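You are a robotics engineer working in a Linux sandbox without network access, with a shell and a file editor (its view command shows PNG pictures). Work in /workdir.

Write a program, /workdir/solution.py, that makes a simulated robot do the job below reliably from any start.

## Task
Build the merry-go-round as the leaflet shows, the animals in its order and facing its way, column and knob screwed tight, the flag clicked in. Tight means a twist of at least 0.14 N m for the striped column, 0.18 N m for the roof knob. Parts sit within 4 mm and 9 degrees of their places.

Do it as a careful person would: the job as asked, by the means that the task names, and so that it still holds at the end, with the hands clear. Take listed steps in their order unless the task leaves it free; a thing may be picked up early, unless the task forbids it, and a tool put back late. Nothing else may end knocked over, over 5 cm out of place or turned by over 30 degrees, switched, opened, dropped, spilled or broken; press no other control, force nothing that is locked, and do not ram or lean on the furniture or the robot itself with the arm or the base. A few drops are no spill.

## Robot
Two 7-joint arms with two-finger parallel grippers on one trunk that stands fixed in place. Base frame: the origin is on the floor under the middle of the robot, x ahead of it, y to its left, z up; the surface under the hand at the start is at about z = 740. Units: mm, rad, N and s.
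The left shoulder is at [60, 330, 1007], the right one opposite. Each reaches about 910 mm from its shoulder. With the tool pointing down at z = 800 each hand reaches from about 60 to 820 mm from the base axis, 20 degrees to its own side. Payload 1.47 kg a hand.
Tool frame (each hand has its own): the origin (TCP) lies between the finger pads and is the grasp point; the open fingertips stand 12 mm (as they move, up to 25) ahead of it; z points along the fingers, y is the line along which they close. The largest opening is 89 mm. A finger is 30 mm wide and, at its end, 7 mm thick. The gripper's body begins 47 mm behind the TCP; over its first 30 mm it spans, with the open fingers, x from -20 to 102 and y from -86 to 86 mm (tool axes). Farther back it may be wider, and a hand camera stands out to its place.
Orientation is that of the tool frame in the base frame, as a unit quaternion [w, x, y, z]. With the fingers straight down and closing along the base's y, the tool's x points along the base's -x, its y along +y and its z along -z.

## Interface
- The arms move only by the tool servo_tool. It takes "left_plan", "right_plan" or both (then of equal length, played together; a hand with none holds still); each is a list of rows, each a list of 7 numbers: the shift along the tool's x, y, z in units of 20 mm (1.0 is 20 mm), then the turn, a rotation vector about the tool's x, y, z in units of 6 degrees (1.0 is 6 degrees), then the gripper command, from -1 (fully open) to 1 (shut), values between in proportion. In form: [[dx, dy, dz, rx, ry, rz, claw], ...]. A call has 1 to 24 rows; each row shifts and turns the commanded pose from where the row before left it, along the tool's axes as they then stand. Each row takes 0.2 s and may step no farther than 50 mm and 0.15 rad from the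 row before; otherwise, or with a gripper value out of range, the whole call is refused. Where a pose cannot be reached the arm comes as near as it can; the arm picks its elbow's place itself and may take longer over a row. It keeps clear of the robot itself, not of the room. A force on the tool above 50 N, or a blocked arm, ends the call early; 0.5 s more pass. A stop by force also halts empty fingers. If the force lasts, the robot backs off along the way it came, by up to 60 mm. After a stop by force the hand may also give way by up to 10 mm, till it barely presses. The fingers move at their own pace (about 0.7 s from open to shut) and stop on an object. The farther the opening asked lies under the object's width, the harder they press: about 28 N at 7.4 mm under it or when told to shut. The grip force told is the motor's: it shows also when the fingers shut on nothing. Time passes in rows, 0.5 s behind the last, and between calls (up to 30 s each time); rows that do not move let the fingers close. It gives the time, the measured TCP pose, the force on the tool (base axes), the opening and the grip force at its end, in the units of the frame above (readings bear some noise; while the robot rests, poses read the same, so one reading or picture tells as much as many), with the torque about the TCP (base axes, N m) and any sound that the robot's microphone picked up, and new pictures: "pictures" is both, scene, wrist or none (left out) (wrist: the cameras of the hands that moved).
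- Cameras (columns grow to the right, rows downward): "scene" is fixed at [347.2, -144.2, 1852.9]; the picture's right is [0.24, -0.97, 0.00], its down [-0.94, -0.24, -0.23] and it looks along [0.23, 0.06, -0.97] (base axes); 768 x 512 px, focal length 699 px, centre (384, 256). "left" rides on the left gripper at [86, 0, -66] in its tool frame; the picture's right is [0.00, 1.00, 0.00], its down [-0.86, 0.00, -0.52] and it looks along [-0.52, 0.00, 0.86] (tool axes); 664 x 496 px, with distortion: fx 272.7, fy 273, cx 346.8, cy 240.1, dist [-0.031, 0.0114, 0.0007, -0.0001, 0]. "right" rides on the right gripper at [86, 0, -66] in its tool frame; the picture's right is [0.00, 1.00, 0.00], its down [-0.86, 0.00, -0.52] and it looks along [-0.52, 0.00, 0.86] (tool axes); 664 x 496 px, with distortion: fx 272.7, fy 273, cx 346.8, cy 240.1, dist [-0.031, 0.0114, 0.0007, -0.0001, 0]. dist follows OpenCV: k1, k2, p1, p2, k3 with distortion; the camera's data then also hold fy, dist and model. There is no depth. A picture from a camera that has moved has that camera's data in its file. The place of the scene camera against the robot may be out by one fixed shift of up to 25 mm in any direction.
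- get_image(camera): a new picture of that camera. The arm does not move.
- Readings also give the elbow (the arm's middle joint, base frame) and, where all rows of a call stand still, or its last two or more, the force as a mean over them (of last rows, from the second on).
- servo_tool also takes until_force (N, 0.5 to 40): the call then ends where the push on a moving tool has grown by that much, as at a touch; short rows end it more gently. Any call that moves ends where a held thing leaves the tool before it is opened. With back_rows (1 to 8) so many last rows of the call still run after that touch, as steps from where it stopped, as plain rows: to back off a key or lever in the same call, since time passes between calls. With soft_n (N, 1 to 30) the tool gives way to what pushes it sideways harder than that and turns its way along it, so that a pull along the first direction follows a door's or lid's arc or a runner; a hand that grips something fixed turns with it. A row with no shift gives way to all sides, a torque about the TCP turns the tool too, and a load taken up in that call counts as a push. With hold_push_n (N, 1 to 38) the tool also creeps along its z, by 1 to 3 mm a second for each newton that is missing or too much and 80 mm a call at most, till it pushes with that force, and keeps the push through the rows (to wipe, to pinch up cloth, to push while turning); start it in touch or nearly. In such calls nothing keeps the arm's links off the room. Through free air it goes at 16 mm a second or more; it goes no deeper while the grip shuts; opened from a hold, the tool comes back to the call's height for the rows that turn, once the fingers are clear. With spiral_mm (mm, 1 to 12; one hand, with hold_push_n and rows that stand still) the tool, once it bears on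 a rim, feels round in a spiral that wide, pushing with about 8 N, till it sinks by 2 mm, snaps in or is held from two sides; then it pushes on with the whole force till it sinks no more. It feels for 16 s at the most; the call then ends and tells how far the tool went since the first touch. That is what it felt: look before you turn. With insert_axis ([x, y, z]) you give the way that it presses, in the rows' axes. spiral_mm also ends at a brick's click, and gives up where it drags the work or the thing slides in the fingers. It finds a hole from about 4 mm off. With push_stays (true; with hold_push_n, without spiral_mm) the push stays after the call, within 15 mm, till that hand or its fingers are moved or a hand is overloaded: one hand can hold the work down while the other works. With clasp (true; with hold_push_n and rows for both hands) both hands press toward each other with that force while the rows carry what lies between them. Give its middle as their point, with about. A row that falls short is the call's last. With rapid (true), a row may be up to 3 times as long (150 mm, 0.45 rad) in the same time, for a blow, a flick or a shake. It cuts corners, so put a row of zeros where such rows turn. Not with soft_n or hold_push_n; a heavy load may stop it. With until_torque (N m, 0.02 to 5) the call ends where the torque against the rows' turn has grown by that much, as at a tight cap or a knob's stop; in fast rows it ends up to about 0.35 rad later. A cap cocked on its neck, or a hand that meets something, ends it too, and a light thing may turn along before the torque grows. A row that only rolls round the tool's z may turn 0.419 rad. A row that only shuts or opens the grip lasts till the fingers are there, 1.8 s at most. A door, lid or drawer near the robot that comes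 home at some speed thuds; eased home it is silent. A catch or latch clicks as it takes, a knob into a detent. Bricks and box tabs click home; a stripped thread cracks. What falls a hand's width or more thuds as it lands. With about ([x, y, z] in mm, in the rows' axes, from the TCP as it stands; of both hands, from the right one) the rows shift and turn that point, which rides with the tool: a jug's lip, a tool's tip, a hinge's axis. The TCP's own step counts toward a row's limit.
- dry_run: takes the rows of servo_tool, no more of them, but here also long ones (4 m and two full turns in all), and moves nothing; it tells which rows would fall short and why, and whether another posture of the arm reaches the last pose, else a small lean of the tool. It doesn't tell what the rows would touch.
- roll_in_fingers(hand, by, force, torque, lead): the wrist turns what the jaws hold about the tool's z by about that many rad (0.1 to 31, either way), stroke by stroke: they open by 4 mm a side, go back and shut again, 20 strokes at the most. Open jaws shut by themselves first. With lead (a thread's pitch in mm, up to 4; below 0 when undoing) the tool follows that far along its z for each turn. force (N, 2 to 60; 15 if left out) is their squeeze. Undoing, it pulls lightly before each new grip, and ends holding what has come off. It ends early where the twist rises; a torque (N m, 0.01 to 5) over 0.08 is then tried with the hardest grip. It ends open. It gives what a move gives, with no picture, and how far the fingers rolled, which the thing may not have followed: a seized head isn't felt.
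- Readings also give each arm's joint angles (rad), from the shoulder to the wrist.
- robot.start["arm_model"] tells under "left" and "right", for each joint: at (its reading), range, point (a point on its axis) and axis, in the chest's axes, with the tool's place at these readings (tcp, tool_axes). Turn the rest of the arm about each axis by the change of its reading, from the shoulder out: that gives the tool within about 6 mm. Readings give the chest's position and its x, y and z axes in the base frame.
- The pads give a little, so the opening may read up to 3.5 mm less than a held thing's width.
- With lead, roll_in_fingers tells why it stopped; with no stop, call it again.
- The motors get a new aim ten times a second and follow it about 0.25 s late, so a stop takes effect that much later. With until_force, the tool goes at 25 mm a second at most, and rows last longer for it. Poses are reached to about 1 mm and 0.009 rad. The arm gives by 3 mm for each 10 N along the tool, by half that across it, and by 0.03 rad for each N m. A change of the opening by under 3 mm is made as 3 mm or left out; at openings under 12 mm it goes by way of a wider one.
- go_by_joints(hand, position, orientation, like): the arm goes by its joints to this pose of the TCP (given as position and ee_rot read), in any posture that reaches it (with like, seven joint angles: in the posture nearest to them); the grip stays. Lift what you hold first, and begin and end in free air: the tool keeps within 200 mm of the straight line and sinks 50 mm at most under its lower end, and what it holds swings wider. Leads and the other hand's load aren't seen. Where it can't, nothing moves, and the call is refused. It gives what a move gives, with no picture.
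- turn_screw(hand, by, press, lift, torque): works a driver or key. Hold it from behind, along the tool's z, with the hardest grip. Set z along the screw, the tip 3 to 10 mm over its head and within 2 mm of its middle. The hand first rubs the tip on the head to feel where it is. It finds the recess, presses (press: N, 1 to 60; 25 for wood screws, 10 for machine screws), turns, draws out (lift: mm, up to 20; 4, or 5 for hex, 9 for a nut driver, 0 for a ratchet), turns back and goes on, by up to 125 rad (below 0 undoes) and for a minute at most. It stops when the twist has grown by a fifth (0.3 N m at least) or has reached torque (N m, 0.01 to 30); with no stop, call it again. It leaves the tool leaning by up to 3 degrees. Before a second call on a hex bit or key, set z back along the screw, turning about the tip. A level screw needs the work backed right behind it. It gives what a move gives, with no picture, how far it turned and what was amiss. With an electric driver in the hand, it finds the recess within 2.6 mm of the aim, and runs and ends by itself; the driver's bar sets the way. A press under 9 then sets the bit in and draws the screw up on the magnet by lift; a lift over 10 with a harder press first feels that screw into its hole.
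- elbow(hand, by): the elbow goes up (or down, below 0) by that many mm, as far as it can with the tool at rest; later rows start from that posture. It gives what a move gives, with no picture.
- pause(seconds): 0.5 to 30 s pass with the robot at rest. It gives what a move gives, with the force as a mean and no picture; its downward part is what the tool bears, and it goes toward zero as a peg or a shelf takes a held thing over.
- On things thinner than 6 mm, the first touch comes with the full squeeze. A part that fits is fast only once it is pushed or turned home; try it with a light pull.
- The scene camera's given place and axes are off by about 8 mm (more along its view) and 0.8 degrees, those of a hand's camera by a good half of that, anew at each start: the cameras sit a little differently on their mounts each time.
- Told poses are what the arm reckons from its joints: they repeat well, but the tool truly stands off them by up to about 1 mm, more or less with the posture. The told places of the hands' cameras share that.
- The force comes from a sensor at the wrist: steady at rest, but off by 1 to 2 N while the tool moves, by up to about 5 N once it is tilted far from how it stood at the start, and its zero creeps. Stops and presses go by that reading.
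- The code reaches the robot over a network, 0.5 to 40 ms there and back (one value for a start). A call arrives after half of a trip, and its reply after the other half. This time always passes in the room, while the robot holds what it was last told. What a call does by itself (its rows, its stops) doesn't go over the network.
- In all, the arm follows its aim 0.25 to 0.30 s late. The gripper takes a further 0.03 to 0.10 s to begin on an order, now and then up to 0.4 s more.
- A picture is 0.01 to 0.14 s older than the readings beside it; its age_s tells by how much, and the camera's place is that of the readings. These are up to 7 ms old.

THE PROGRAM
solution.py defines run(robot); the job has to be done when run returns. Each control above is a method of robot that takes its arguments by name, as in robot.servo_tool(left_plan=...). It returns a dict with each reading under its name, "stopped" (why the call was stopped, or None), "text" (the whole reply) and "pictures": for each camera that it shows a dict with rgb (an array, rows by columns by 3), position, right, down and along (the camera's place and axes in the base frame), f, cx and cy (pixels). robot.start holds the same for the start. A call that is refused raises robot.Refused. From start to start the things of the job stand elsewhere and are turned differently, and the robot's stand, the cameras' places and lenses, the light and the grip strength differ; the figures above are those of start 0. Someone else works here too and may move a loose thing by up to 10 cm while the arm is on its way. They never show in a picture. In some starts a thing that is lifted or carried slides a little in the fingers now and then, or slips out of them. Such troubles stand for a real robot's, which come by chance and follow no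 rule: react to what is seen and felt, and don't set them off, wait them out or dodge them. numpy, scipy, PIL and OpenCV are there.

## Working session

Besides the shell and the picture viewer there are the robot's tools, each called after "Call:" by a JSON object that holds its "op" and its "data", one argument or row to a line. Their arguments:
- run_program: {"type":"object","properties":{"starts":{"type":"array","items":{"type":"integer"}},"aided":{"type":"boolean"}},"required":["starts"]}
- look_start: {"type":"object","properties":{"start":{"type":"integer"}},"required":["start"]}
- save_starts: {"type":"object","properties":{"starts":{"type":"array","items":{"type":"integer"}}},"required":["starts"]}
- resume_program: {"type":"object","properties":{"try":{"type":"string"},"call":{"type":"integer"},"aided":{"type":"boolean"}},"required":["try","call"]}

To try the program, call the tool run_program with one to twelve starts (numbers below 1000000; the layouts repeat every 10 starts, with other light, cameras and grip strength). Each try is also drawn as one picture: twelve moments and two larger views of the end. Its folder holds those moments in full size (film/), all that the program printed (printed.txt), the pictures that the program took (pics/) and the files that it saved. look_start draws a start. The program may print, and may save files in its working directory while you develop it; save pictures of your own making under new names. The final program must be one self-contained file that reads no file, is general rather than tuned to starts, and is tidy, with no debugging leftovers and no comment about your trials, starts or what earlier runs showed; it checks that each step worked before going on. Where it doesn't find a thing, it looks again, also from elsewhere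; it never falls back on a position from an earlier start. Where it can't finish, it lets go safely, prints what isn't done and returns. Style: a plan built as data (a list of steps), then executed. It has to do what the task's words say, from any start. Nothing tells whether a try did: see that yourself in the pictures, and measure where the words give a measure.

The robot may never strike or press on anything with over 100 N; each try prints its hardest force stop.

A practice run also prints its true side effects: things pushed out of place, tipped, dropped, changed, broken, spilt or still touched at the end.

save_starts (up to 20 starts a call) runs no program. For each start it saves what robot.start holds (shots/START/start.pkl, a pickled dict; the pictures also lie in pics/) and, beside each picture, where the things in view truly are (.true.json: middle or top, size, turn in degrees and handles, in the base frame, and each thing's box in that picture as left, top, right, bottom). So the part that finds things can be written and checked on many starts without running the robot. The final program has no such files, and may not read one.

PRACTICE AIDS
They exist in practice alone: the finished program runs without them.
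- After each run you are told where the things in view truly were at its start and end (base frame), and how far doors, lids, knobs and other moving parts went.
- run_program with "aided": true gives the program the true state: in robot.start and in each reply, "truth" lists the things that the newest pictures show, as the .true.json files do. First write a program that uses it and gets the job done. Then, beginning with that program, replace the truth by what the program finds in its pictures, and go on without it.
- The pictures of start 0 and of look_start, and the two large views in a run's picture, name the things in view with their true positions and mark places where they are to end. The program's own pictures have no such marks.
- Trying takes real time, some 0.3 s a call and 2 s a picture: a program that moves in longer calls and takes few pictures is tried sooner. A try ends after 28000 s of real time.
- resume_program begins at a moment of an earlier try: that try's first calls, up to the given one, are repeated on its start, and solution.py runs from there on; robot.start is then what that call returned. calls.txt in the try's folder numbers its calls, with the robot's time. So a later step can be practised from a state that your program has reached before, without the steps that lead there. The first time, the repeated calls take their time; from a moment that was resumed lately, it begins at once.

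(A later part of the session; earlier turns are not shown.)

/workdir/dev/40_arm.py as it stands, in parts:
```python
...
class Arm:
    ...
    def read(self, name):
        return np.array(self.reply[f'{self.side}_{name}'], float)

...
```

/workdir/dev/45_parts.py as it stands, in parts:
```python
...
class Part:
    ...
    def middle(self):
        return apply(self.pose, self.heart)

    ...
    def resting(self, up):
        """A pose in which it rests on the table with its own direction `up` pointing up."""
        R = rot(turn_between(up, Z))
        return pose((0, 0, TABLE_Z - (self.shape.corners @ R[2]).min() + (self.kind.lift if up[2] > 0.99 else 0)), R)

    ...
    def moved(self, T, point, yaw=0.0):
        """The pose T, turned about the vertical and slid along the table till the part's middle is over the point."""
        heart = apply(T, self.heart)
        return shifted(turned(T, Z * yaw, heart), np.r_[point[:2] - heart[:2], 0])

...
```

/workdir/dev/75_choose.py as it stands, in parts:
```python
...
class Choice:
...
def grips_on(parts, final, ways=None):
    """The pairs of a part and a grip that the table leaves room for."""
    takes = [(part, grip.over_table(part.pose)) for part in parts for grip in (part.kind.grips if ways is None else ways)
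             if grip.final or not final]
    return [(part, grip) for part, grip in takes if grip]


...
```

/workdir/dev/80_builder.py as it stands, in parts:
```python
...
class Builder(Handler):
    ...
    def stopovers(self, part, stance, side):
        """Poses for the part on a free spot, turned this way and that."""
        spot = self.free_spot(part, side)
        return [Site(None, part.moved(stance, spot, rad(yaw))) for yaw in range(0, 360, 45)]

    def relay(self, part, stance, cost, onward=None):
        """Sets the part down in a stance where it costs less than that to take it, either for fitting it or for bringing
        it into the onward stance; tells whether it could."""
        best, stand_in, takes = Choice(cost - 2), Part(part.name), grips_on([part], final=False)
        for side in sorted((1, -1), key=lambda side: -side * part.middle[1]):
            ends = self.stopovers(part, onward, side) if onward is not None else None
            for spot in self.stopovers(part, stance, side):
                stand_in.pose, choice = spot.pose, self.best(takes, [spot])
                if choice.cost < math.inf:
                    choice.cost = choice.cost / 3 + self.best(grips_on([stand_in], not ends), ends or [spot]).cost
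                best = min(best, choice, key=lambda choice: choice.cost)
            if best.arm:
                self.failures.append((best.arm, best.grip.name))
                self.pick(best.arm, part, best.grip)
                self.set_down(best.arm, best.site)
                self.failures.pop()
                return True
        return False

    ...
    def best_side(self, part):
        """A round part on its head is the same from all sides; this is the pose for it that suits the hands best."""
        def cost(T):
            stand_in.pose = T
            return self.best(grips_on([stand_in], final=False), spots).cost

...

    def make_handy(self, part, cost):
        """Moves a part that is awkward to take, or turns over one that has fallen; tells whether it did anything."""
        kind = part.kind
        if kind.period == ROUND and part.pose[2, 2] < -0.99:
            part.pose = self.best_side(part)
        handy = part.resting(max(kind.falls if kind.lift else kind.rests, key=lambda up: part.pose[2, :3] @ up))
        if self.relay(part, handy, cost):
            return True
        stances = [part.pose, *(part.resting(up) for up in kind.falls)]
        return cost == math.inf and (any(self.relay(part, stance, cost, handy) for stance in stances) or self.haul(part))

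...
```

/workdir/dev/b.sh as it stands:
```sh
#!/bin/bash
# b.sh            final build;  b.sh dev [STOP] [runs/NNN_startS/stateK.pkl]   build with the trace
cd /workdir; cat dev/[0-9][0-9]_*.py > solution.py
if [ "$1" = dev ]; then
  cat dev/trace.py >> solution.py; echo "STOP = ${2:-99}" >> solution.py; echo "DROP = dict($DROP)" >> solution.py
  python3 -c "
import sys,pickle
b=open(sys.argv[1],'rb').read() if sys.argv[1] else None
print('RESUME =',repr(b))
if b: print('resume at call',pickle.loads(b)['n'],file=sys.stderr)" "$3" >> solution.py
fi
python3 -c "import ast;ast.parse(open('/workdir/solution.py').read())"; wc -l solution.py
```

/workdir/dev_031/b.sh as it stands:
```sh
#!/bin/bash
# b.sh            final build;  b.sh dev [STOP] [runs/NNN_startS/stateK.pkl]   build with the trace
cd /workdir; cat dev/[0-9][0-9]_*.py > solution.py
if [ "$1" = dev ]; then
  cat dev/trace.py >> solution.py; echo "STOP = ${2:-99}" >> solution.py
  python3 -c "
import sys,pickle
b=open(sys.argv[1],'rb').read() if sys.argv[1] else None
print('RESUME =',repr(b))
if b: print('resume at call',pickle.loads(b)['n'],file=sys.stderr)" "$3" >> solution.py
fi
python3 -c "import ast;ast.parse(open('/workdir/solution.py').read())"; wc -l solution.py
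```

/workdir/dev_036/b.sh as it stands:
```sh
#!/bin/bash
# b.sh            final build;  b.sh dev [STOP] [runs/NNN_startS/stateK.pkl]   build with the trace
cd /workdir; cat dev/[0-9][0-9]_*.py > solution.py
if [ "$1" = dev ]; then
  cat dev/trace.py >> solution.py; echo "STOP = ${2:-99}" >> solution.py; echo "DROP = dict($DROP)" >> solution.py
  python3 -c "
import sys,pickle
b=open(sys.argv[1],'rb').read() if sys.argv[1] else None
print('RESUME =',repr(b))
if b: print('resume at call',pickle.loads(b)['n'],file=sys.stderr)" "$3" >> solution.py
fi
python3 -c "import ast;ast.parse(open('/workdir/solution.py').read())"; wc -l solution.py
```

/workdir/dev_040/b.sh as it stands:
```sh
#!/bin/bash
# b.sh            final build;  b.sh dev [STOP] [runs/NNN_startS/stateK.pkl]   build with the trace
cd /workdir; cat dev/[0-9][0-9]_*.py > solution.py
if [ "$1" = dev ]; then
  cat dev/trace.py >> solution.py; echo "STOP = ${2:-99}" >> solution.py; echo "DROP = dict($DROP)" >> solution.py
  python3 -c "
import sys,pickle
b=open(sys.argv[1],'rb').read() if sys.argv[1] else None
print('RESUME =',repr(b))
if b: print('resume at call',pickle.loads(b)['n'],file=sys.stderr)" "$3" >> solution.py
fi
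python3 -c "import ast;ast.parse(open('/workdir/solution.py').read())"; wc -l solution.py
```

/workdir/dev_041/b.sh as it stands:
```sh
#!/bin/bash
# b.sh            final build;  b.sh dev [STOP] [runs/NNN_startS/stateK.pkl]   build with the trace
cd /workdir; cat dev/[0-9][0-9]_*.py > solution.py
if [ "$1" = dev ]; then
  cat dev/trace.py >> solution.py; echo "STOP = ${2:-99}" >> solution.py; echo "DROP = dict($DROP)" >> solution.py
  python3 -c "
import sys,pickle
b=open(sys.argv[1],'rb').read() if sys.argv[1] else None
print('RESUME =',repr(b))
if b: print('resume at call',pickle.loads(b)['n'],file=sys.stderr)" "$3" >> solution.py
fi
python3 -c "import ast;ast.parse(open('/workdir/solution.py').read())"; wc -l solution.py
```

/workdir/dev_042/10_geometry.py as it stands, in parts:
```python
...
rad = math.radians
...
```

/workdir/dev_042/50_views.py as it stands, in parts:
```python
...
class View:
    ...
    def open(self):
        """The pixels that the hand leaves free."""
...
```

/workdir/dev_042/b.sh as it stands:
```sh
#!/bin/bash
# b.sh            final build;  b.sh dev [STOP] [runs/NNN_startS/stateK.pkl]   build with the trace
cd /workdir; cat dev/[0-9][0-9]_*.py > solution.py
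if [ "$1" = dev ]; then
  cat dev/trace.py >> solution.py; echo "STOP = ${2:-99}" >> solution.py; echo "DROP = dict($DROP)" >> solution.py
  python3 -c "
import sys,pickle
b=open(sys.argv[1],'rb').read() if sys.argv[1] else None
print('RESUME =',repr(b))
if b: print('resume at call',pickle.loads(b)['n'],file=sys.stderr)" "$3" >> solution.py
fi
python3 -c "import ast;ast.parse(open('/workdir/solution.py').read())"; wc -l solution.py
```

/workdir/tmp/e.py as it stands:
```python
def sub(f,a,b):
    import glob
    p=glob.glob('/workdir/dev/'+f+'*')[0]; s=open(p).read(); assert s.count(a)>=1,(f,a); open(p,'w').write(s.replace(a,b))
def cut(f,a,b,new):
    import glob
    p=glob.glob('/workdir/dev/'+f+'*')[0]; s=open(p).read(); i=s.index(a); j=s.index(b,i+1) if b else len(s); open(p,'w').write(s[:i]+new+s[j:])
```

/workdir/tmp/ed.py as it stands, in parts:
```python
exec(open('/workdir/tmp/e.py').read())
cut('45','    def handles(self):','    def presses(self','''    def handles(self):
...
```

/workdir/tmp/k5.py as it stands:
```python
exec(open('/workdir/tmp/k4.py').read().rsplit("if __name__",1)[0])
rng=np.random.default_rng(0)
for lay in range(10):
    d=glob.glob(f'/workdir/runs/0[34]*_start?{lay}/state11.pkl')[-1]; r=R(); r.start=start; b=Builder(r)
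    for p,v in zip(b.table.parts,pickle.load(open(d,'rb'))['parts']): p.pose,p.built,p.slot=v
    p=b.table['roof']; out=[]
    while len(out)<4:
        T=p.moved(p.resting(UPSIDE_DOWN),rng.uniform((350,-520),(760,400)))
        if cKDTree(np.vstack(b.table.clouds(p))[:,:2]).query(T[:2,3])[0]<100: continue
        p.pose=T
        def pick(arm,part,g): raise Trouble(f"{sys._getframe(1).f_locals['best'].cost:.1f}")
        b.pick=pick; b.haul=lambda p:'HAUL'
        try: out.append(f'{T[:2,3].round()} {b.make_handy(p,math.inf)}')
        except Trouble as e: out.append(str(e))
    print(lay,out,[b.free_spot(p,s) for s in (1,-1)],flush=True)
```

```bash
cd /workdir && export OMP_NUM_THREADS=1; python3 - <<'E'
exec(open('tmp/e.py').read())
cut('80','    def relay(','            if best.arm:','''    def cost_from(self, T, part, sites, final=False):
        """What it would cost to bring the part to one of the sites if it had the pose T."""
        was, part.pose = part.pose, T
        cost = self.best(grips_on([part], final), sites).cost
        part.pose = was
        return cost

    def relay(self, part, stance, cost, onward=None):
        """Sets the part down in a stance where it costs less than that to take it, either for fitting it or for
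        bringing it into the onward stance; tells whether it could."""
        best, takes = Choice(cost - 2), grips_on([part], final=False)
        for side in sorted((1, -1), key=lambda side: -side * part.middle[1]):
            ends = self.stopovers(part, onward, side) if onward is not None else None
            for spot in self.stopovers(part, stance, side):
                choice = self.best(takes, [spot])
                if choice.cost < math.inf:
                    choice.cost = choice.cost / 3 + self.cost_from(spot.pose, part, ends or [spot], final=not ends)
                best = min(best, choice, key=lambda choice: choice.cost)
''')
cut('80','        def cost(T):\n            stand_in','    def make_handy(','''        spots = [spot for side in (1, -1) for spot in self.stopovers(part, part.resting(part.kind.falls[0]), side)]
        return min([part.moved(part.pose, part.middle, rad(yaw)) for yaw in range(0, 360, 30)],
                   key=lambda T: self.cost_from(T, part, spots))

''')
E
sed -i 's/for lay in range(10)/for lay in (1,4,6,7,8,9)/' tmp/k5.py; (python3 tmp/k5.py > tmp/o2 2>&1 & timeout 250 python3 tmp/sim.py fd 26 | cut -c1-300; wait; cat tmp/o2)
```

```text
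26 ok {'DROP': 11, 'relay True': 7, 'MSG': 11} worst inf rows 6132 94s
1 ['1.3', '1.8', '1.0', '0.9'] [array([380.,  80.]), array([ 480., -280.])]
4 ['1.1', '1.1', '1.2', '1.2'] [array([380., 160.]), array([ 380., -240.])]
6 ['1.4', '1.7', '1.0', '2.0'] [array([400., 220.]), array([ 560., -320.])]
7 ['1.1', '1.2', '0.8', '2.1'] [array([440.,  20.]), array([420.,   0.])]
8 ['1.2', '1.1', '0.9', '2.0'] [array([380., 120.]), array([ 380., -220.])]
9 ['1.2', '1.2', '1.2', '2.2'] [array([400., 300.]), array([ 380., -200.])]
```

```bash
cd /workdir && export OMP_NUM_THREADS=1; DROP='L0="platform,roof",L1="roof,knob",L2="platform,pole",L3="roof,knob",L4="platform,roof",L5="pole,roof",L6="column,knob",L7="roof,flag",L8="platform,knob",L9="roof,elephant"' dev/b.sh dev && python3 -m pyflakes solution.py 2>/dev/null | head; python3 -c "import ast;ast.parse(open('solution.py').read())"; cp -r dev dev_043; df -h /workdir | tail -1
```

```text
2584 solution.py
/dev/vda        252G   12G   70G  15% /
```

Call:
{"op": "run_program", "data": {
  "starts": [100,101,102,103,104,105,106,107,108,109],
  "aided": true
}}

```text
start 100: the program ran to its end; ended at 1858 s after 1191 calls; force stops 0; side effects: none; picture: runs/043_start100/film.png
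truly, at the start (base frame, mm): merry-go-round base middle [553.0, -40.0, 783.0], turned -96.0 degrees; bearing ring middle [435.0, -475.0, 744.0], turned 82.0 degrees; round platform middle [399.0, 209.0, 756.0], turned -96.0 degrees; square pole middle [723.0, 213.0, 805.0], turned -89.0 degrees; wooden pony middle [611.0, 254.0, 773.0], turned -140.0 degrees; square pole middle [723.0, 158.0, 805.0], turned -89.0 degrees; wooden elephant middle [816.0, 430.0, 770.0], turned -61.0 degrees; square pole middle [724.0, 103.0, 805.0], turned -89.0 degrees; wooden rabbit middle [768.0, 279.0, 774.0], turned 164.0 degrees; square pole middle [724.0, 48.0, 805.0], turned -89.0 degrees; wooden lion middle [438.0, 352.0, 768.0], turned -11.0 degrees; striped roof middle [441.0, -286.0, 763.0], turned 84.0 degrees; crown ring middle [626.0, -467.0, 744.0], turned 79.0 degrees; striped column middle [681.0, -269.0, 756.0], turned 53.0 degrees; roof knob middle [753.0, -132.0, 753.0], turned -80.0 degrees; peg flag middle [625.0, 109.0, 745.0], turned -18.0 degrees
truly, at the end (base frame, mm): merry-go-round base middle [552.0, -40.0, 783.0], turned -98.0 degrees; round platform middle [552.0, -40.0, 796.0], turned -108.0 degrees; square pole middle [572.0, 22.0, 840.0], turned -108.0 degrees; wooden pony middle [573.0, 23.0, 842.0], turned 162.0 degrees; square pole middle [531.0, -103.0, 840.0], turned 72.0 degrees; wooden elephant middle [400.0, 160.0, 770.0], turned 45.0 degrees; square pole middle [489.0, -19.0, 840.0], turned 72.0 degrees; wooden rabbit middle [768.0, 279.0, 774.0], turned 164.0 degrees; square pole middle [614.0, -61.0, 840.0], turned -108.0 degrees; wooden lion middle [438.0, 352.0, 768.0], turned -11.0 degrees; striped roof middle [441.0, -286.0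, 763.0], turned 84.0 degrees; crown ring middle [626.0, -467.0, 744.0], turned 79.0 degrees; striped column middle [552.0, -40.0, 891.0], turned -59.0 degrees; roof knob middle [753.0, -132.0, 753.0], turned -80.0 degrees; peg flag middle [625.0, 109.0, 745.0], turned -18.0 degrees; pole holder middle [723.0, 103.0, 751.0], turned -89.0 degrees
Dropped: the platform slipped out of the fingers
Trouble: the elephant cannot be picked up
Trouble: the elephant cannot be picked up
Trouble: the elephant cannot be picked up
Trouble: the elephant cannot be picked up
Trouble: the elephant cannot be picked up
time cap

start 101: the program ran to its end; ended at 2295 s after 1121 calls; force stops 0; side effects: none; picture: runs/043_start101/film.png
truly, at the start (base frame, mm): merry-go-round base middle [612.0, -51.0, 783.0], turned -90.0 degrees; bearing ring middle [731.0, -269.0, 744.0], turned -15.0 degrees; round platform middle [522.0, 197.0, 756.0], turned -34.0 degrees; square pole middle [762.0, 308.0, 805.0], turned -92.0 degrees; wooden pony middle [584.0, 383.0, 773.0], turned -177.0 degrees; square pole middle [760.0, 253.0, 805.0], turned -92.0 degrees; wooden elephant middle [461.0, 434.0, 770.0], turned -97.0 degrees; square pole middle [758.0, 198.0, 805.0], turned -92.0 degrees; wooden rabbit middle [689.0, 448.0, 774.0], turned 65.0 degrees; square pole middle [756.0, 143.0, 805.0], turned -92.0 degrees; wooden lion middle [471.0, 517.0, 768.0], turned 12.0 degrees; striped roof middle [575.0, -270.0, 763.0], turned -90.0 degrees; crown ring middle [493.0, -465.0, 744.0], turned -113.0 degrees; striped column middle [829.0, -334.0, 756.0], turned -112.0 degrees; roof knob middle [345.0, -158.0, 753.0], turned -177.0 degrees; peg flag middle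 [446.0, -97.0, 745.0], turned -78.0 degrees
truly, at the end (base frame, mm): merry-go-round base middle [612.0, -52.0, 783.0], turned -94.0 degrees; round platform middle [612.0, -51.0, 796.0], turned -56.0 degrees; square pole middle [648.0, -106.0, 840.0], turned -56.0 degrees; wooden elephant middle [572.0, 1.0, 839.0], turned -146.0 degrees; square pole middle [557.0, -88.0, 840.0], turned -56.0 degrees; wooden rabbit middle [557.0, -87.0, 843.0], turned -55.0 degrees; wooden lion middle [649.0, -105.0, 837.0], turned 32.0 degrees; striped roof middle [612.0, -52.0, 928.0], turned -165.0 degrees; crown ring middle [612.0, -52.0, 955.0], turned -45.0 degrees; striped column middle [612.0, -52.0, 891.0], turned -85.0 degrees; roof knob middle [612.0, -52.0, 971.0], turned 178.0 degrees; peg flag middle [605.0, -40.0, 1004.0], turned 121.0 degrees
Dropped: the lion slipped out of the fingers
Dropped: the roof slipped out of the fingers
Dropped: the knob slipped out of the fingers
Moved: the toy has been moved
Moved: the toy has been moved
the merry-go-round is built

start 102: the program ran to its end; ended at 1708 s after 862 calls; force stops 0; side effects: none; picture: runs/043_start102/film.png
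truly, at the start (base frame, mm): merry-go-round base middle [590.0, -30.0, 783.0], turned -90.0 degrees; bearing ring middle [397.0, -479.0, 744.0], turned -77.0 degrees; round platform middle [441.0, 199.0, 756.0], turned 76.0 degrees; square pole middle [737.0, 344.0, 805.0], turned -86.0 degrees; wooden pony middle [339.0, 419.0, 773.0], turned 170.0 degrees; square pole middle [741.0, 290.0, 805.0], turned -86.0 degrees; wooden elephant middle [455.0, 372.0, 770.0], turned -151.0 degrees; square pole middle [745.0, 235.0, 805.0], turned -86.0 degrees; wooden rabbit middle [624.0, 416.0, 774.0], turned -179.0 degrees; square pole middle [748.0, 180.0, 805.0], turned -86.0 degrees; wooden lion middle [642.0, 118.0, 768.0], turned -161.0 degrees; striped roof middle [455.0, -274.0, 763.0], turned -113.0 degrees; crown ring middle [496.0, -504.0, 744.0], turned -100.0 degrees; striped column middle [720.0, -510.0, 756.0], turned 16.0 degrees; roof knob middle [758.0, -280.0, 753.0], turned 30.0 degrees; peg flag middle [610.0, -253.0, 745.0], turned -82.0 degrees
truly, at the end (base frame, mm): merry-go-round base middle [590.0, -30.0, 783.0], turned -92.0 degrees; round platform middle [590.0, -30.0, 796.0], turned 60.0 degrees; square pole middle [557.0, -88.0, 840.0], turned -120.0 degrees; wooden pony middle [647.0, -63.0, 842.0], turned 60.0 degrees; square pole middle [622.0, 27.0, 840.0], turned 150.0 degrees; wooden elephant middle [619.0, 29.0, 839.0], turned 150.0 degrees; square pole middle [532.0, 2.0, 840.0], turned -30.0 degrees; wooden rabbit middle [533.0, 3.0, 843.0], turned -120.0 degrees; square pole middle [647.0, -63.0, 840.0], turned 60.0 degrees; wooden lion middle [379.0, 120.0, 750.0], turned -9.0 degrees; striped roof middle [455.0, -274.0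, 763.0], turned -113.0 degrees; crown ring middle [496.0, -504.0, 744.0], turned -100.0 degrees; striped column middle [590.0, -30.0, 891.0], turned -60.0 degrees; roof knob middle [758.0, -280.0, 753.0], turned 30.0 degrees; peg flag middle [610.0, -253.0, 745.0], turned -82.0 degrees; pole holder middle [744.0, 235.0, 751.0], turned -86.0 degrees
Dropped: the platform slipped out of the fingers
Dropped: the pole slipped out of the fingers
Dropped: the pony slipped out of the fingers
Trouble: the left arm cannot do that: it found no way there; nothing moved
TypeError: 'NoneType' object is not subscriptable
TypeError: 'NoneType' object is not subscriptable
TypeError: 'NoneType' object is not subscriptable
TypeError: 'NoneType' object is not subscriptable
TypeError: 'NoneType' object is not subscriptable
TypeError: 'NoneType' object is not subscriptable
TypeError: 'NoneType' object is not subscriptable
TypeError: 'NoneType' object is not subscriptable
TypeError: 'NoneType' object is not subscriptable
TypeError: 'NoneType' object is not subscriptable
TypeError: 'NoneType' object is not subscriptable
TypeError: 'NoneType' object is not subscriptable
TypeError: 'NoneType' object is not subscriptable
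TypeError: 'NoneType' object is not subscriptable
TypeError: 'NoneType' object is not subscriptable
TypeError: 'NoneType' object is not subscriptable
not done: lion, roof, crown ring, knob, flag

start 103: the program ran to its end; ended at 2485 s after 1143 calls; force stops 0; side effects: none; picture: runs/043_start103/film.png
truly, at the start (base frame, mm): merry-go-round base middle [588.0, -67.0, 783.0], turned -87.0 degrees; bearing ring middle [631.0, -487.0, 744.0], turned 123.0 degrees; round platform middle [558.0, 169.0, 756.0], turned 88.0 degrees; square pole middle [735.0, 260.0, 805.0], turned -90.0 degrees; wooden pony middle [368.0, 246.0, 773.0], turned -116.0 degrees; square pole middle [735.0, 205.0, 805.0], turned -90.0 degrees; wooden elephant middle [333.0, 335.0, 770.0], turned -3.0 degrees; square pole middle [735.0, 150.0, 805.0], turned -90.0 degrees; wooden rabbit middle [797.0, 339.0, 774.0], turned -94.0 degrees; square pole middle [735.0, 95.0, 805.0], turned -90.0 degrees; wooden lion middle [603.0, 361.0, 768.0], turned -39.0 degrees; striped roof middle [596.0, -323.0, 763.0], turned -87.0 degrees; crown ring middle [589.0, -580.0, 744.0], turned 97.0 degrees; striped column middle [442.0, -221.0, 756.0], turned -83.0 degrees; roof knob middle [759.0, -222.0, 753.0], turned 41.0 degrees; peg flag middle [433.0, -76.0, 745.0], turned -55.0 degrees
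truly, at the end (base frame, mm): merry-go-round base middle [587.0, -66.0, 783.0], turned -90.0 degrees; round platform middle [587.0, -66.0, 796.0], turned 155.0 degrees; wooden pony middle [647.0, -94.0, 842.0], turned 65.0 degrees; square pole middle [560.0, -126.0, 840.0], turned 155.0 degrees; wooden rabbit middle [528.0, -38.0, 843.0], turned -115.0 degrees; wooden lion middle [561.0, -126.0, 837.0], turned -25.0 degrees; striped roof middle [588.0, -66.0, 928.0], turned -127.0 degrees; crown ring middle [588.0, -66.0, 955.0], turned 168.0 degrees; striped column middle [587.0, -66.0, 891.0], turned -62.0 degrees; roof knob middle [587.0, -66.0, 971.0], turned 99.0 degrees; peg flag middle [598.0, -74.0, 1004.0], turned -37.0 degrees
Dropped: the pony slipped out of the fingers
Dropped: the lion slipped out of the fingers
Dropped: the roof slipped out of the fingers
Dropped: the knob slipped out of the fingers
Dropped: the knob slipped out of the fingers
the merry-go-round is built

start 104: the program ran to its end; ended at 2240 s after 1121 calls; force stops 0; side effects: none; picture: runs/043_start104/film.png
truly, at the start (base frame, mm): merry-go-round base middle [554.0, -33.0, 783.0], turned -85.0 degrees; bearing ring middle [523.0, -451.0, 744.0], turned 54.0 degrees; round platform middle [579.0, 196.0, 756.0], turned 2.0 degrees; square pole middle [741.0, 353.0, 805.0], turned -95.0 degrees; wooden pony middle [474.0, 394.0, 773.0], turned -57.0 degrees; square pole middle [736.0, 299.0, 805.0], turned -95.0 degrees; wooden elephant middle [403.0, 268.0, 770.0], turned 116.0 degrees; square pole middle [732.0, 244.0, 805.0], turned -95.0 degrees; wooden rabbit middle [380.0, 416.0, 774.0], turned -67.0 degrees; square pole middle [727.0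, 189.0, 805.0], turned -95.0 degrees; wooden lion middle [623.0, 472.0, 768.0], turned -136.0 degrees; striped roof middle [516.0, -269.0, 763.0], turned -85.0 degrees; crown ring middle [644.0, -510.0, 744.0], turned -20.0 degrees; striped column middle [695.0, -129.0, 756.0], turned -89.0 degrees; roof knob middle [712.0, -341.0, 753.0], turned -92.0 degrees; peg flag middle [742.0, -212.0, 745.0], turned 108.0 degrees
truly, at the end (base frame, mm): merry-go-round base middle [553.0, -33.0, 783.0], turned -87.0 degrees; round platform middle [553.0, -34.0, 796.0], turned -113.0 degrees; wooden pony middle [527.0, -94.0, 842.0], turned -23.0 degrees; wooden elephant middle [616.0, -56.0, 839.0], turned 66.0 degrees; square pole middle [527.0, -94.0, 840.0], turned 157.0 degrees; wooden lion middle [492.0, -9.0, 837.0], turned -114.0 degrees; striped roof middle [553.0, -33.0, 928.0], turned -103.0 degrees; crown ring middle [552.0, -33.0, 955.0], turned 24.0 degrees; striped column middle [553.0, -33.0, 891.0], turned -59.0 degrees; roof knob middle [553.0, -33.0, 971.0], turned -58.0 degrees; peg flag middle [563.0, -41.0, 1004.0], turned -38.0 degrees
Dropped: the platform slipped out of the fingers
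Moved: the toy has been moved
Moved: the toy has been moved
Dropped: the roof slipped out of the fingers
Moved: the toy has been moved
Moved: the toy has been moved
Moved: the toy has been moved
Moved: the toy has been moved
Moved: the toy has been moved
Dropped: the flag slipped out of the fingers
the merry-go-round is built

start 105: the program ran to its end; ended at 2243 s after 1062 calls; force stops 0; side effects: none; picture: runs/043_start105/film.png
truly, at the start (base frame, mm): merry-go-round base middle [590.0, -30.0, 783.0], turned -90.0 degrees; bearing ring middle [354.0, -335.0, 744.0], turned -97.0 degrees; round platform middle [570.0, 187.0, 756.0], turned -3.0 degrees; square pole middle [752.0, 299.0, 805.0], turned -92.0 degrees; wooden pony middle [378.0, 306.0, 773.0], turned -96.0 degrees; square pole middle [750.0, 244.0, 805.0], turned -92.0 degrees; wooden elephant middle [572.0, 476.0, 770.0], turned 58.0 degrees; square pole middle [749.0, 189.0, 805.0], turned -92.0 degrees; wooden rabbit middle [580.0, 374.0, 774.0], turned 179.0 degrees; square pole middle [747.0, 134.0, 805.0], turned -92.0 degrees; wooden lion middle [717.0, 412.0, 768.0], turned 101.0 degrees; striped roof middle [599.0, -286.0, 763.0], turned -100.0 degrees; crown ring middle [429.0, -85.0, 744.0], turned 70.0 degrees; striped column middle [411.0, -396.0, 756.0], turned 120.0 degrees; roof knob middle [728.0, -430.0, 753.0], turned 78.0 degrees; peg flag middle [771.0, -238.0, 745.0], turned 157.0 degrees
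truly, at the end (base frame, mm): merry-go-round base middle [590.0, -30.0, 783.0], turned -90.0 degrees; round platform middle [590.0, -30.0, 796.0], turned -83.0 degrees; square pole middle [581.0, 36.0, 840.0], turned -171.0 degrees; wooden pony middle [607.0, -273.0, 750.0], turned 48.0 degrees; square pole middle [613.0, -278.0, 750.0], turned 139.0 degrees; wooden elephant middle [654.0, -17.0, 839.0], turned 97.0 degrees; wooden rabbit middle [582.0, 36.0, 843.0], turned -173.0 degrees; square pole middle [524.0, -38.0, 840.0], turned 8.0 degrees; wooden lion middle [524.0, -39.0, 837.0], turned -81.0 degrees; striped roof middle [590.0, -30.0, 928.0], turned 95.0 degrees; crown ring middle [590.0, -30.0, 955.0], turned 110.0 degrees; striped column middle [590.0, -30.0, 891.0], turned -56.0 degrees; roof knob middle [590.0, -30.0, 971.0], turned 106.0 degrees; peg flag middle [577.0, -34.0, 1004.0], turned -161.0 degrees
Moved: the toy has been moved
Moved: the toy has been moved
Dropped: the pole slipped out of the fingers
Dropped: the roof slipped out of the fingers
Dropped: the roof slipped out of the fingers
Dropped: the roof slipped out of the fingers
the merry-go-round is built

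start 106: the program ran to its end; ended at 1708 s after 847 calls; force stops 0; side effects: none; picture: runs/043_start106/film.png
truly, at the start (base frame, mm): merry-go-round base middle [517.0, -13.0, 783.0], turned 0.0 degrees; bearing ring middle [800.0, -312.0, 744.0], turned -166.0 degrees; round platform middle [419.0, 234.0, 756.0], turned 68.0 degrees; square pole middle [736.0, 231.0, 805.0], turned -87.0 degrees; wooden pony middle [480.0, 455.0, 773.0], turned 100.0 degrees; square pole middle [740.0, 176.0, 805.0], turned -87.0 degrees; wooden elephant middle [560.0, 418.0, 770.0], turned -122.0 degrees; square pole middle [743.0, 121.0, 805.0], turned -87.0 degrees; wooden rabbit middle [665.0, 144.0, 774.0], turned 108.0 degrees; square pole middle [746.0, 66.0, 805.0], turned -87.0 degrees; wooden lion middle [716.0, 326.0, 768.0], turned -29.0 degrees; striped roof middle [550.0, -263.0, 763.0], turned -110.0 degrees; crown ring middle [380.0, -336.0, 744.0], turned 64.0 degrees; striped column middle [827.0, -462.0, 756.0], turned 10.0 degrees; roof knob middle [713.0, -238.0, 753.0], turned 169.0 degrees; peg flag middle [744.0, -133.0, 745.0], turned -40.0 degrees
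truly, at the end (base frame, mm): merry-go-round base middle [516.0, -12.0, 783.0], turned -13.0 degrees; round platform middle [516.0, -13.0, 796.0], turned 38.0 degrees; square pole middle [568.0, 28.0, 840.0], turned -142.0 degrees; wooden pony middle [557.0, -65.0, 842.0], turned 38.0 degrees; square pole middle [464.0, -53.0, 840.0], turned 38.0 degrees; wooden elephant middle [566.0, 31.0, 839.0], turned 129.0 degrees; square pole middle [476.0, 40.0, 840.0], turned -142.0 degrees; wooden rabbit middle [476.0, 40.0, 843.0], turned -143.0 degrees; square pole middle [557.0, -65.0, 840.0], turned 38.0 degrees; wooden lion middle [464.0, -54.0, 837.0], turned -51.0 degrees; striped roof middle [516.0, -13.0, 928.0], turned -93.0 degrees; crown ring middle [516.0, -13.0, 955.0], turned 44.0 degrees; striped column middle [516.0, -12.0, 891.0], turned -42.0 degrees; roof knob middle [516.0, -12.0, 971.0], turned -70.0 degrees; peg flag middle [528.0, -8.0, 1004.0], turned 22.0 degrees
Dropped: the column slipped out of the fingers
Moved: the toy has been moved
Moved: the toy has been moved
Dropped: the knob slipped out of the fingers
the merry-go-round is built

start 107: the program ran to its end; ended at 2339 s after 1083 calls; force stops 0; side effects: none; picture: runs/043_start107/film.png
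truly, at the start (base frame, mm): merry-go-round base middle [623.0, -166.0, 783.0], turned -98.0 degrees; bearing ring middle [714.0, -581.0, 744.0], turned 17.0 degrees; round platform middle [482.0, 76.0, 756.0], turned 171.0 degrees; square pole middle [746.0, 219.0, 805.0], turned -98.0 degrees; wooden pony middle [824.0, 214.0, 773.0], turned 69.0 degrees; square pole middle [738.0, 164.0, 805.0], turned -98.0 degrees; wooden elephant middle [637.0, 323.0, 770.0], turned -20.0 degrees; square pole middle [731.0, 110.0, 805.0], turned -98.0 degrees; wooden rabbit middle [486.0, 386.0, 774.0], turned -135.0 degrees; square pole middle [723.0, 55.0, 805.0], turned -98.0 degrees; wooden lion middle [405.0, 242.0, 768.0], turned -119.0 degrees; striped roof middle [424.0, -479.0, 763.0], turned 169.0 degrees; crown ring middle [830.0, -412.0, 744.0], turned -84.0 degrees; striped column middle [638.0, -449.0, 756.0], turned -94.0 degrees; roof knob middle [401.0, -231.0, 753.0], turned 14.0 degrees; peg flag middle [673.0, 160.0, 745.0], turned 123.0 degrees
truly, at the end (base frame, mm): merry-go-round base middle [623.0, -165.0, 783.0], turned -102.0 degrees; round platform middle [623.0, -165.0, 796.0], turned 98.0 degrees; square pole middle [631.0, -230.0, 840.0], turned 98.0 degrees; wooden pony middle [614.0, -100.0, 842.0], turned -172.0 degrees; square pole middle [557.0, -174.0, 840.0], turned -172.0 degrees; wooden elephant middle [558.0, -178.0, 839.0], turned -82.0 degrees; wooden rabbit middle [631.0, -230.0, 843.0], turned 7.0 degrees; square pole middle [614.0, -99.0, 840.0], turned -172.0 degrees; wooden lion middle [688.0, -155.0, 837.0], turned 97.0 degrees; striped roof middle [623.0, -165.0, 928.0], turned -149.0 degrees; crown ring middle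 [623.0, -166.0, 955.0], turned -44.0 degrees; striped column middle [623.0, -165.0, 891.0], turned -84.0 degrees; roof knob middle [623.0, -165.0, 971.0], turned -16.0 degrees; peg flag middle [610.0, -165.0, 1004.0], turned -178.0 degrees
Dropped: the pole slipped out of the fingers
Dropped: the roof slipped out of the fingers
Dropped: the flag slipped out of the fingers
the merry-go-round is built

start 108: the program ran to its end; ended at 1908 s after 906 calls; force stops 0; side effects: none; picture: runs/043_start108/film.png
truly, at the start (base frame, mm): merry-go-round base middle [580.0, -52.0, 783.0], turned 93.0 degrees; bearing ring middle [755.0, -482.0, 744.0], turned 51.0 degrees; round platform middle [599.0, 216.0, 756.0], turned -83.0 degrees; square pole middle [753.0, 359.0, 805.0], turned -92.0 degrees; wooden pony middle [517.0, 407.0, 773.0], turned 148.0 degrees; square pole middle [751.0, 304.0, 805.0], turned -92.0 degrees; wooden elephant middle [359.0, 178.0, 770.0], turned 129.0 degrees; square pole middle [749.0, 249.0, 805.0], turned -92.0 degrees; wooden rabbit middle [604.0, 418.0, 774.0], turned -123.0 degrees; square pole middle [747.0, 194.0, 805.0], turned -92.0 degrees; wooden lion middle [774.0, 472.0, 768.0], turned 111.0 degrees; striped roof middle [555.0, -290.0, 763.0], turned -91.0 degrees; crown ring middle [573.0, -452.0, 744.0], turned 40.0 degrees; striped column middle [394.0, -428.0, 756.0], turned 4.0 degrees; roof knob middle [747.0, -206.0, 753.0], turned -67.0 degrees; peg flag middle [728.0, -66.0, 745.0], turned 162.0 degrees
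truly, at the end (base frame, mm): merry-go-round base middle [580.0, -52.0, 783.0], turned 93.0 degrees; round platform middle [580.0, -52.0, 796.0], turned -56.0 degrees; square pole middle [544.0, 3.0, 840.0], turned 124.0 degrees; wooden pony middle [617.0, -108.0, 842.0], turned 34.0 degrees; wooden elephant middle [633.0, -12.0, 839.0], turned 124.0 degrees; square pole middle [617.0, -107.0, 840.0], turned 124.0 degrees; wooden rabbit middle [544.0, 4.0, 843.0], turned -146.0 degrees; square pole middle [525.0, -89.0, 840.0], turned -56.0 degrees; wooden lion middle [526.0, -90.0, 837.0], turned -54.0 degrees; striped roof middle [579.0, -52.0, 928.0], turned -79.0 degrees; crown ring middle [580.0, -53.0, 955.0], turned 81.0 degrees; striped column middle [580.0, -52.0, 891.0], turned -57.0 degrees; roof knob middle [580.0, -52.0, 972.0], turned -174.0 degrees; peg flag middle [592.0, -48.0, 1004.0], turned 20.0 degrees
Dropped: the platform slipped out of the fingers
Dropped: the pole slipped out of the fingers
Dropped: the knob slipped out of the fingers
Moved: the toy has been moved
the merry-go-round is built

start 109: the program ran to its end; ended at 1862 s after 904 calls; force stops 0; side effects: none; picture: runs/043_start109/film.png
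truly, at the start (base frame, mm): merry-go-round base middle [530.0, 76.0, 783.0], turned -71.0 degrees; bearing ring middle [748.0, -104.0, 744.0], turned 43.0 degrees; round platform middle [448.0, 370.0, 756.0], turned -98.0 degrees; square pole middle [765.0, 415.0, 805.0], turned -91.0 degrees; wooden pony middle [816.0, 547.0, 773.0], turned -159.0 degrees; square pole middle [764.0, 360.0, 805.0], turned -91.0 degrees; wooden elephant middle [667.0, 456.0, 770.0], turned 7.0 degrees; square pole middle [763.0, 305.0, 805.0], turned -91.0 degrees; wooden rabbit middle [514.0, 581.0, 774.0], turned 19.0 degrees; square pole middle [762.0, 250.0, 805.0], turned -91.0 degrees; wooden lion middle [398.0, 548.0, 768.0], turned 61.0 degrees; striped roof middle [539.0, -305.0, 763.0], turned -78.0 degrees; crown ring middle [742.0, -423.0, 744.0], turned -91.0 degrees; striped column middle [730.0, 70.0, 756.0], turned -110.0 degrees; roof knob middle [531.0, -114.0, 753.0], turned -163.0 degrees; peg flag middle [650.0, 321.0, 745.0], turned 158.0 degrees
truly, at the end (base frame, mm): merry-go-round base middle [530.0, 77.0, 783.0], turned -73.0 degrees; round platform middle [530.0, 77.0, 796.0], turned -150.0 degrees; square pole middle [587.0, 110.0, 840.0], turned -150.0 degrees; wooden elephant middle [493.0, 132.0, 839.0], turned -150.0 degrees; square pole middle [563.0, 19.0, 840.0], turned -60.0 degrees; wooden rabbit middle [473.0, 44.0, 843.0], turned -60.0 degrees; square pole middle [473.0, 44.0, 840.0], turned -60.0 degrees; wooden lion middle [564.0, 20.0, 837.0], turned 30.0 degrees; striped roof middle [530.0, 77.0, 928.0], turned -27.0 degrees; crown ring middle [529.0, 76.0, 955.0], turned 6.0 degrees; striped column middle [530.0, 77.0, 891.0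], turned 45.0 degrees; roof knob middle [530.0, 77.0, 972.0], turned -155.0 degrees; peg flag middle [540.0, 69.0, 1004.0], turned -38.0 degrees
Moved: the toy has been moved
Dropped: the elephant slipped out of the fingers
Dropped: the roof slipped out of the fingers
the merry-go-round is built
```

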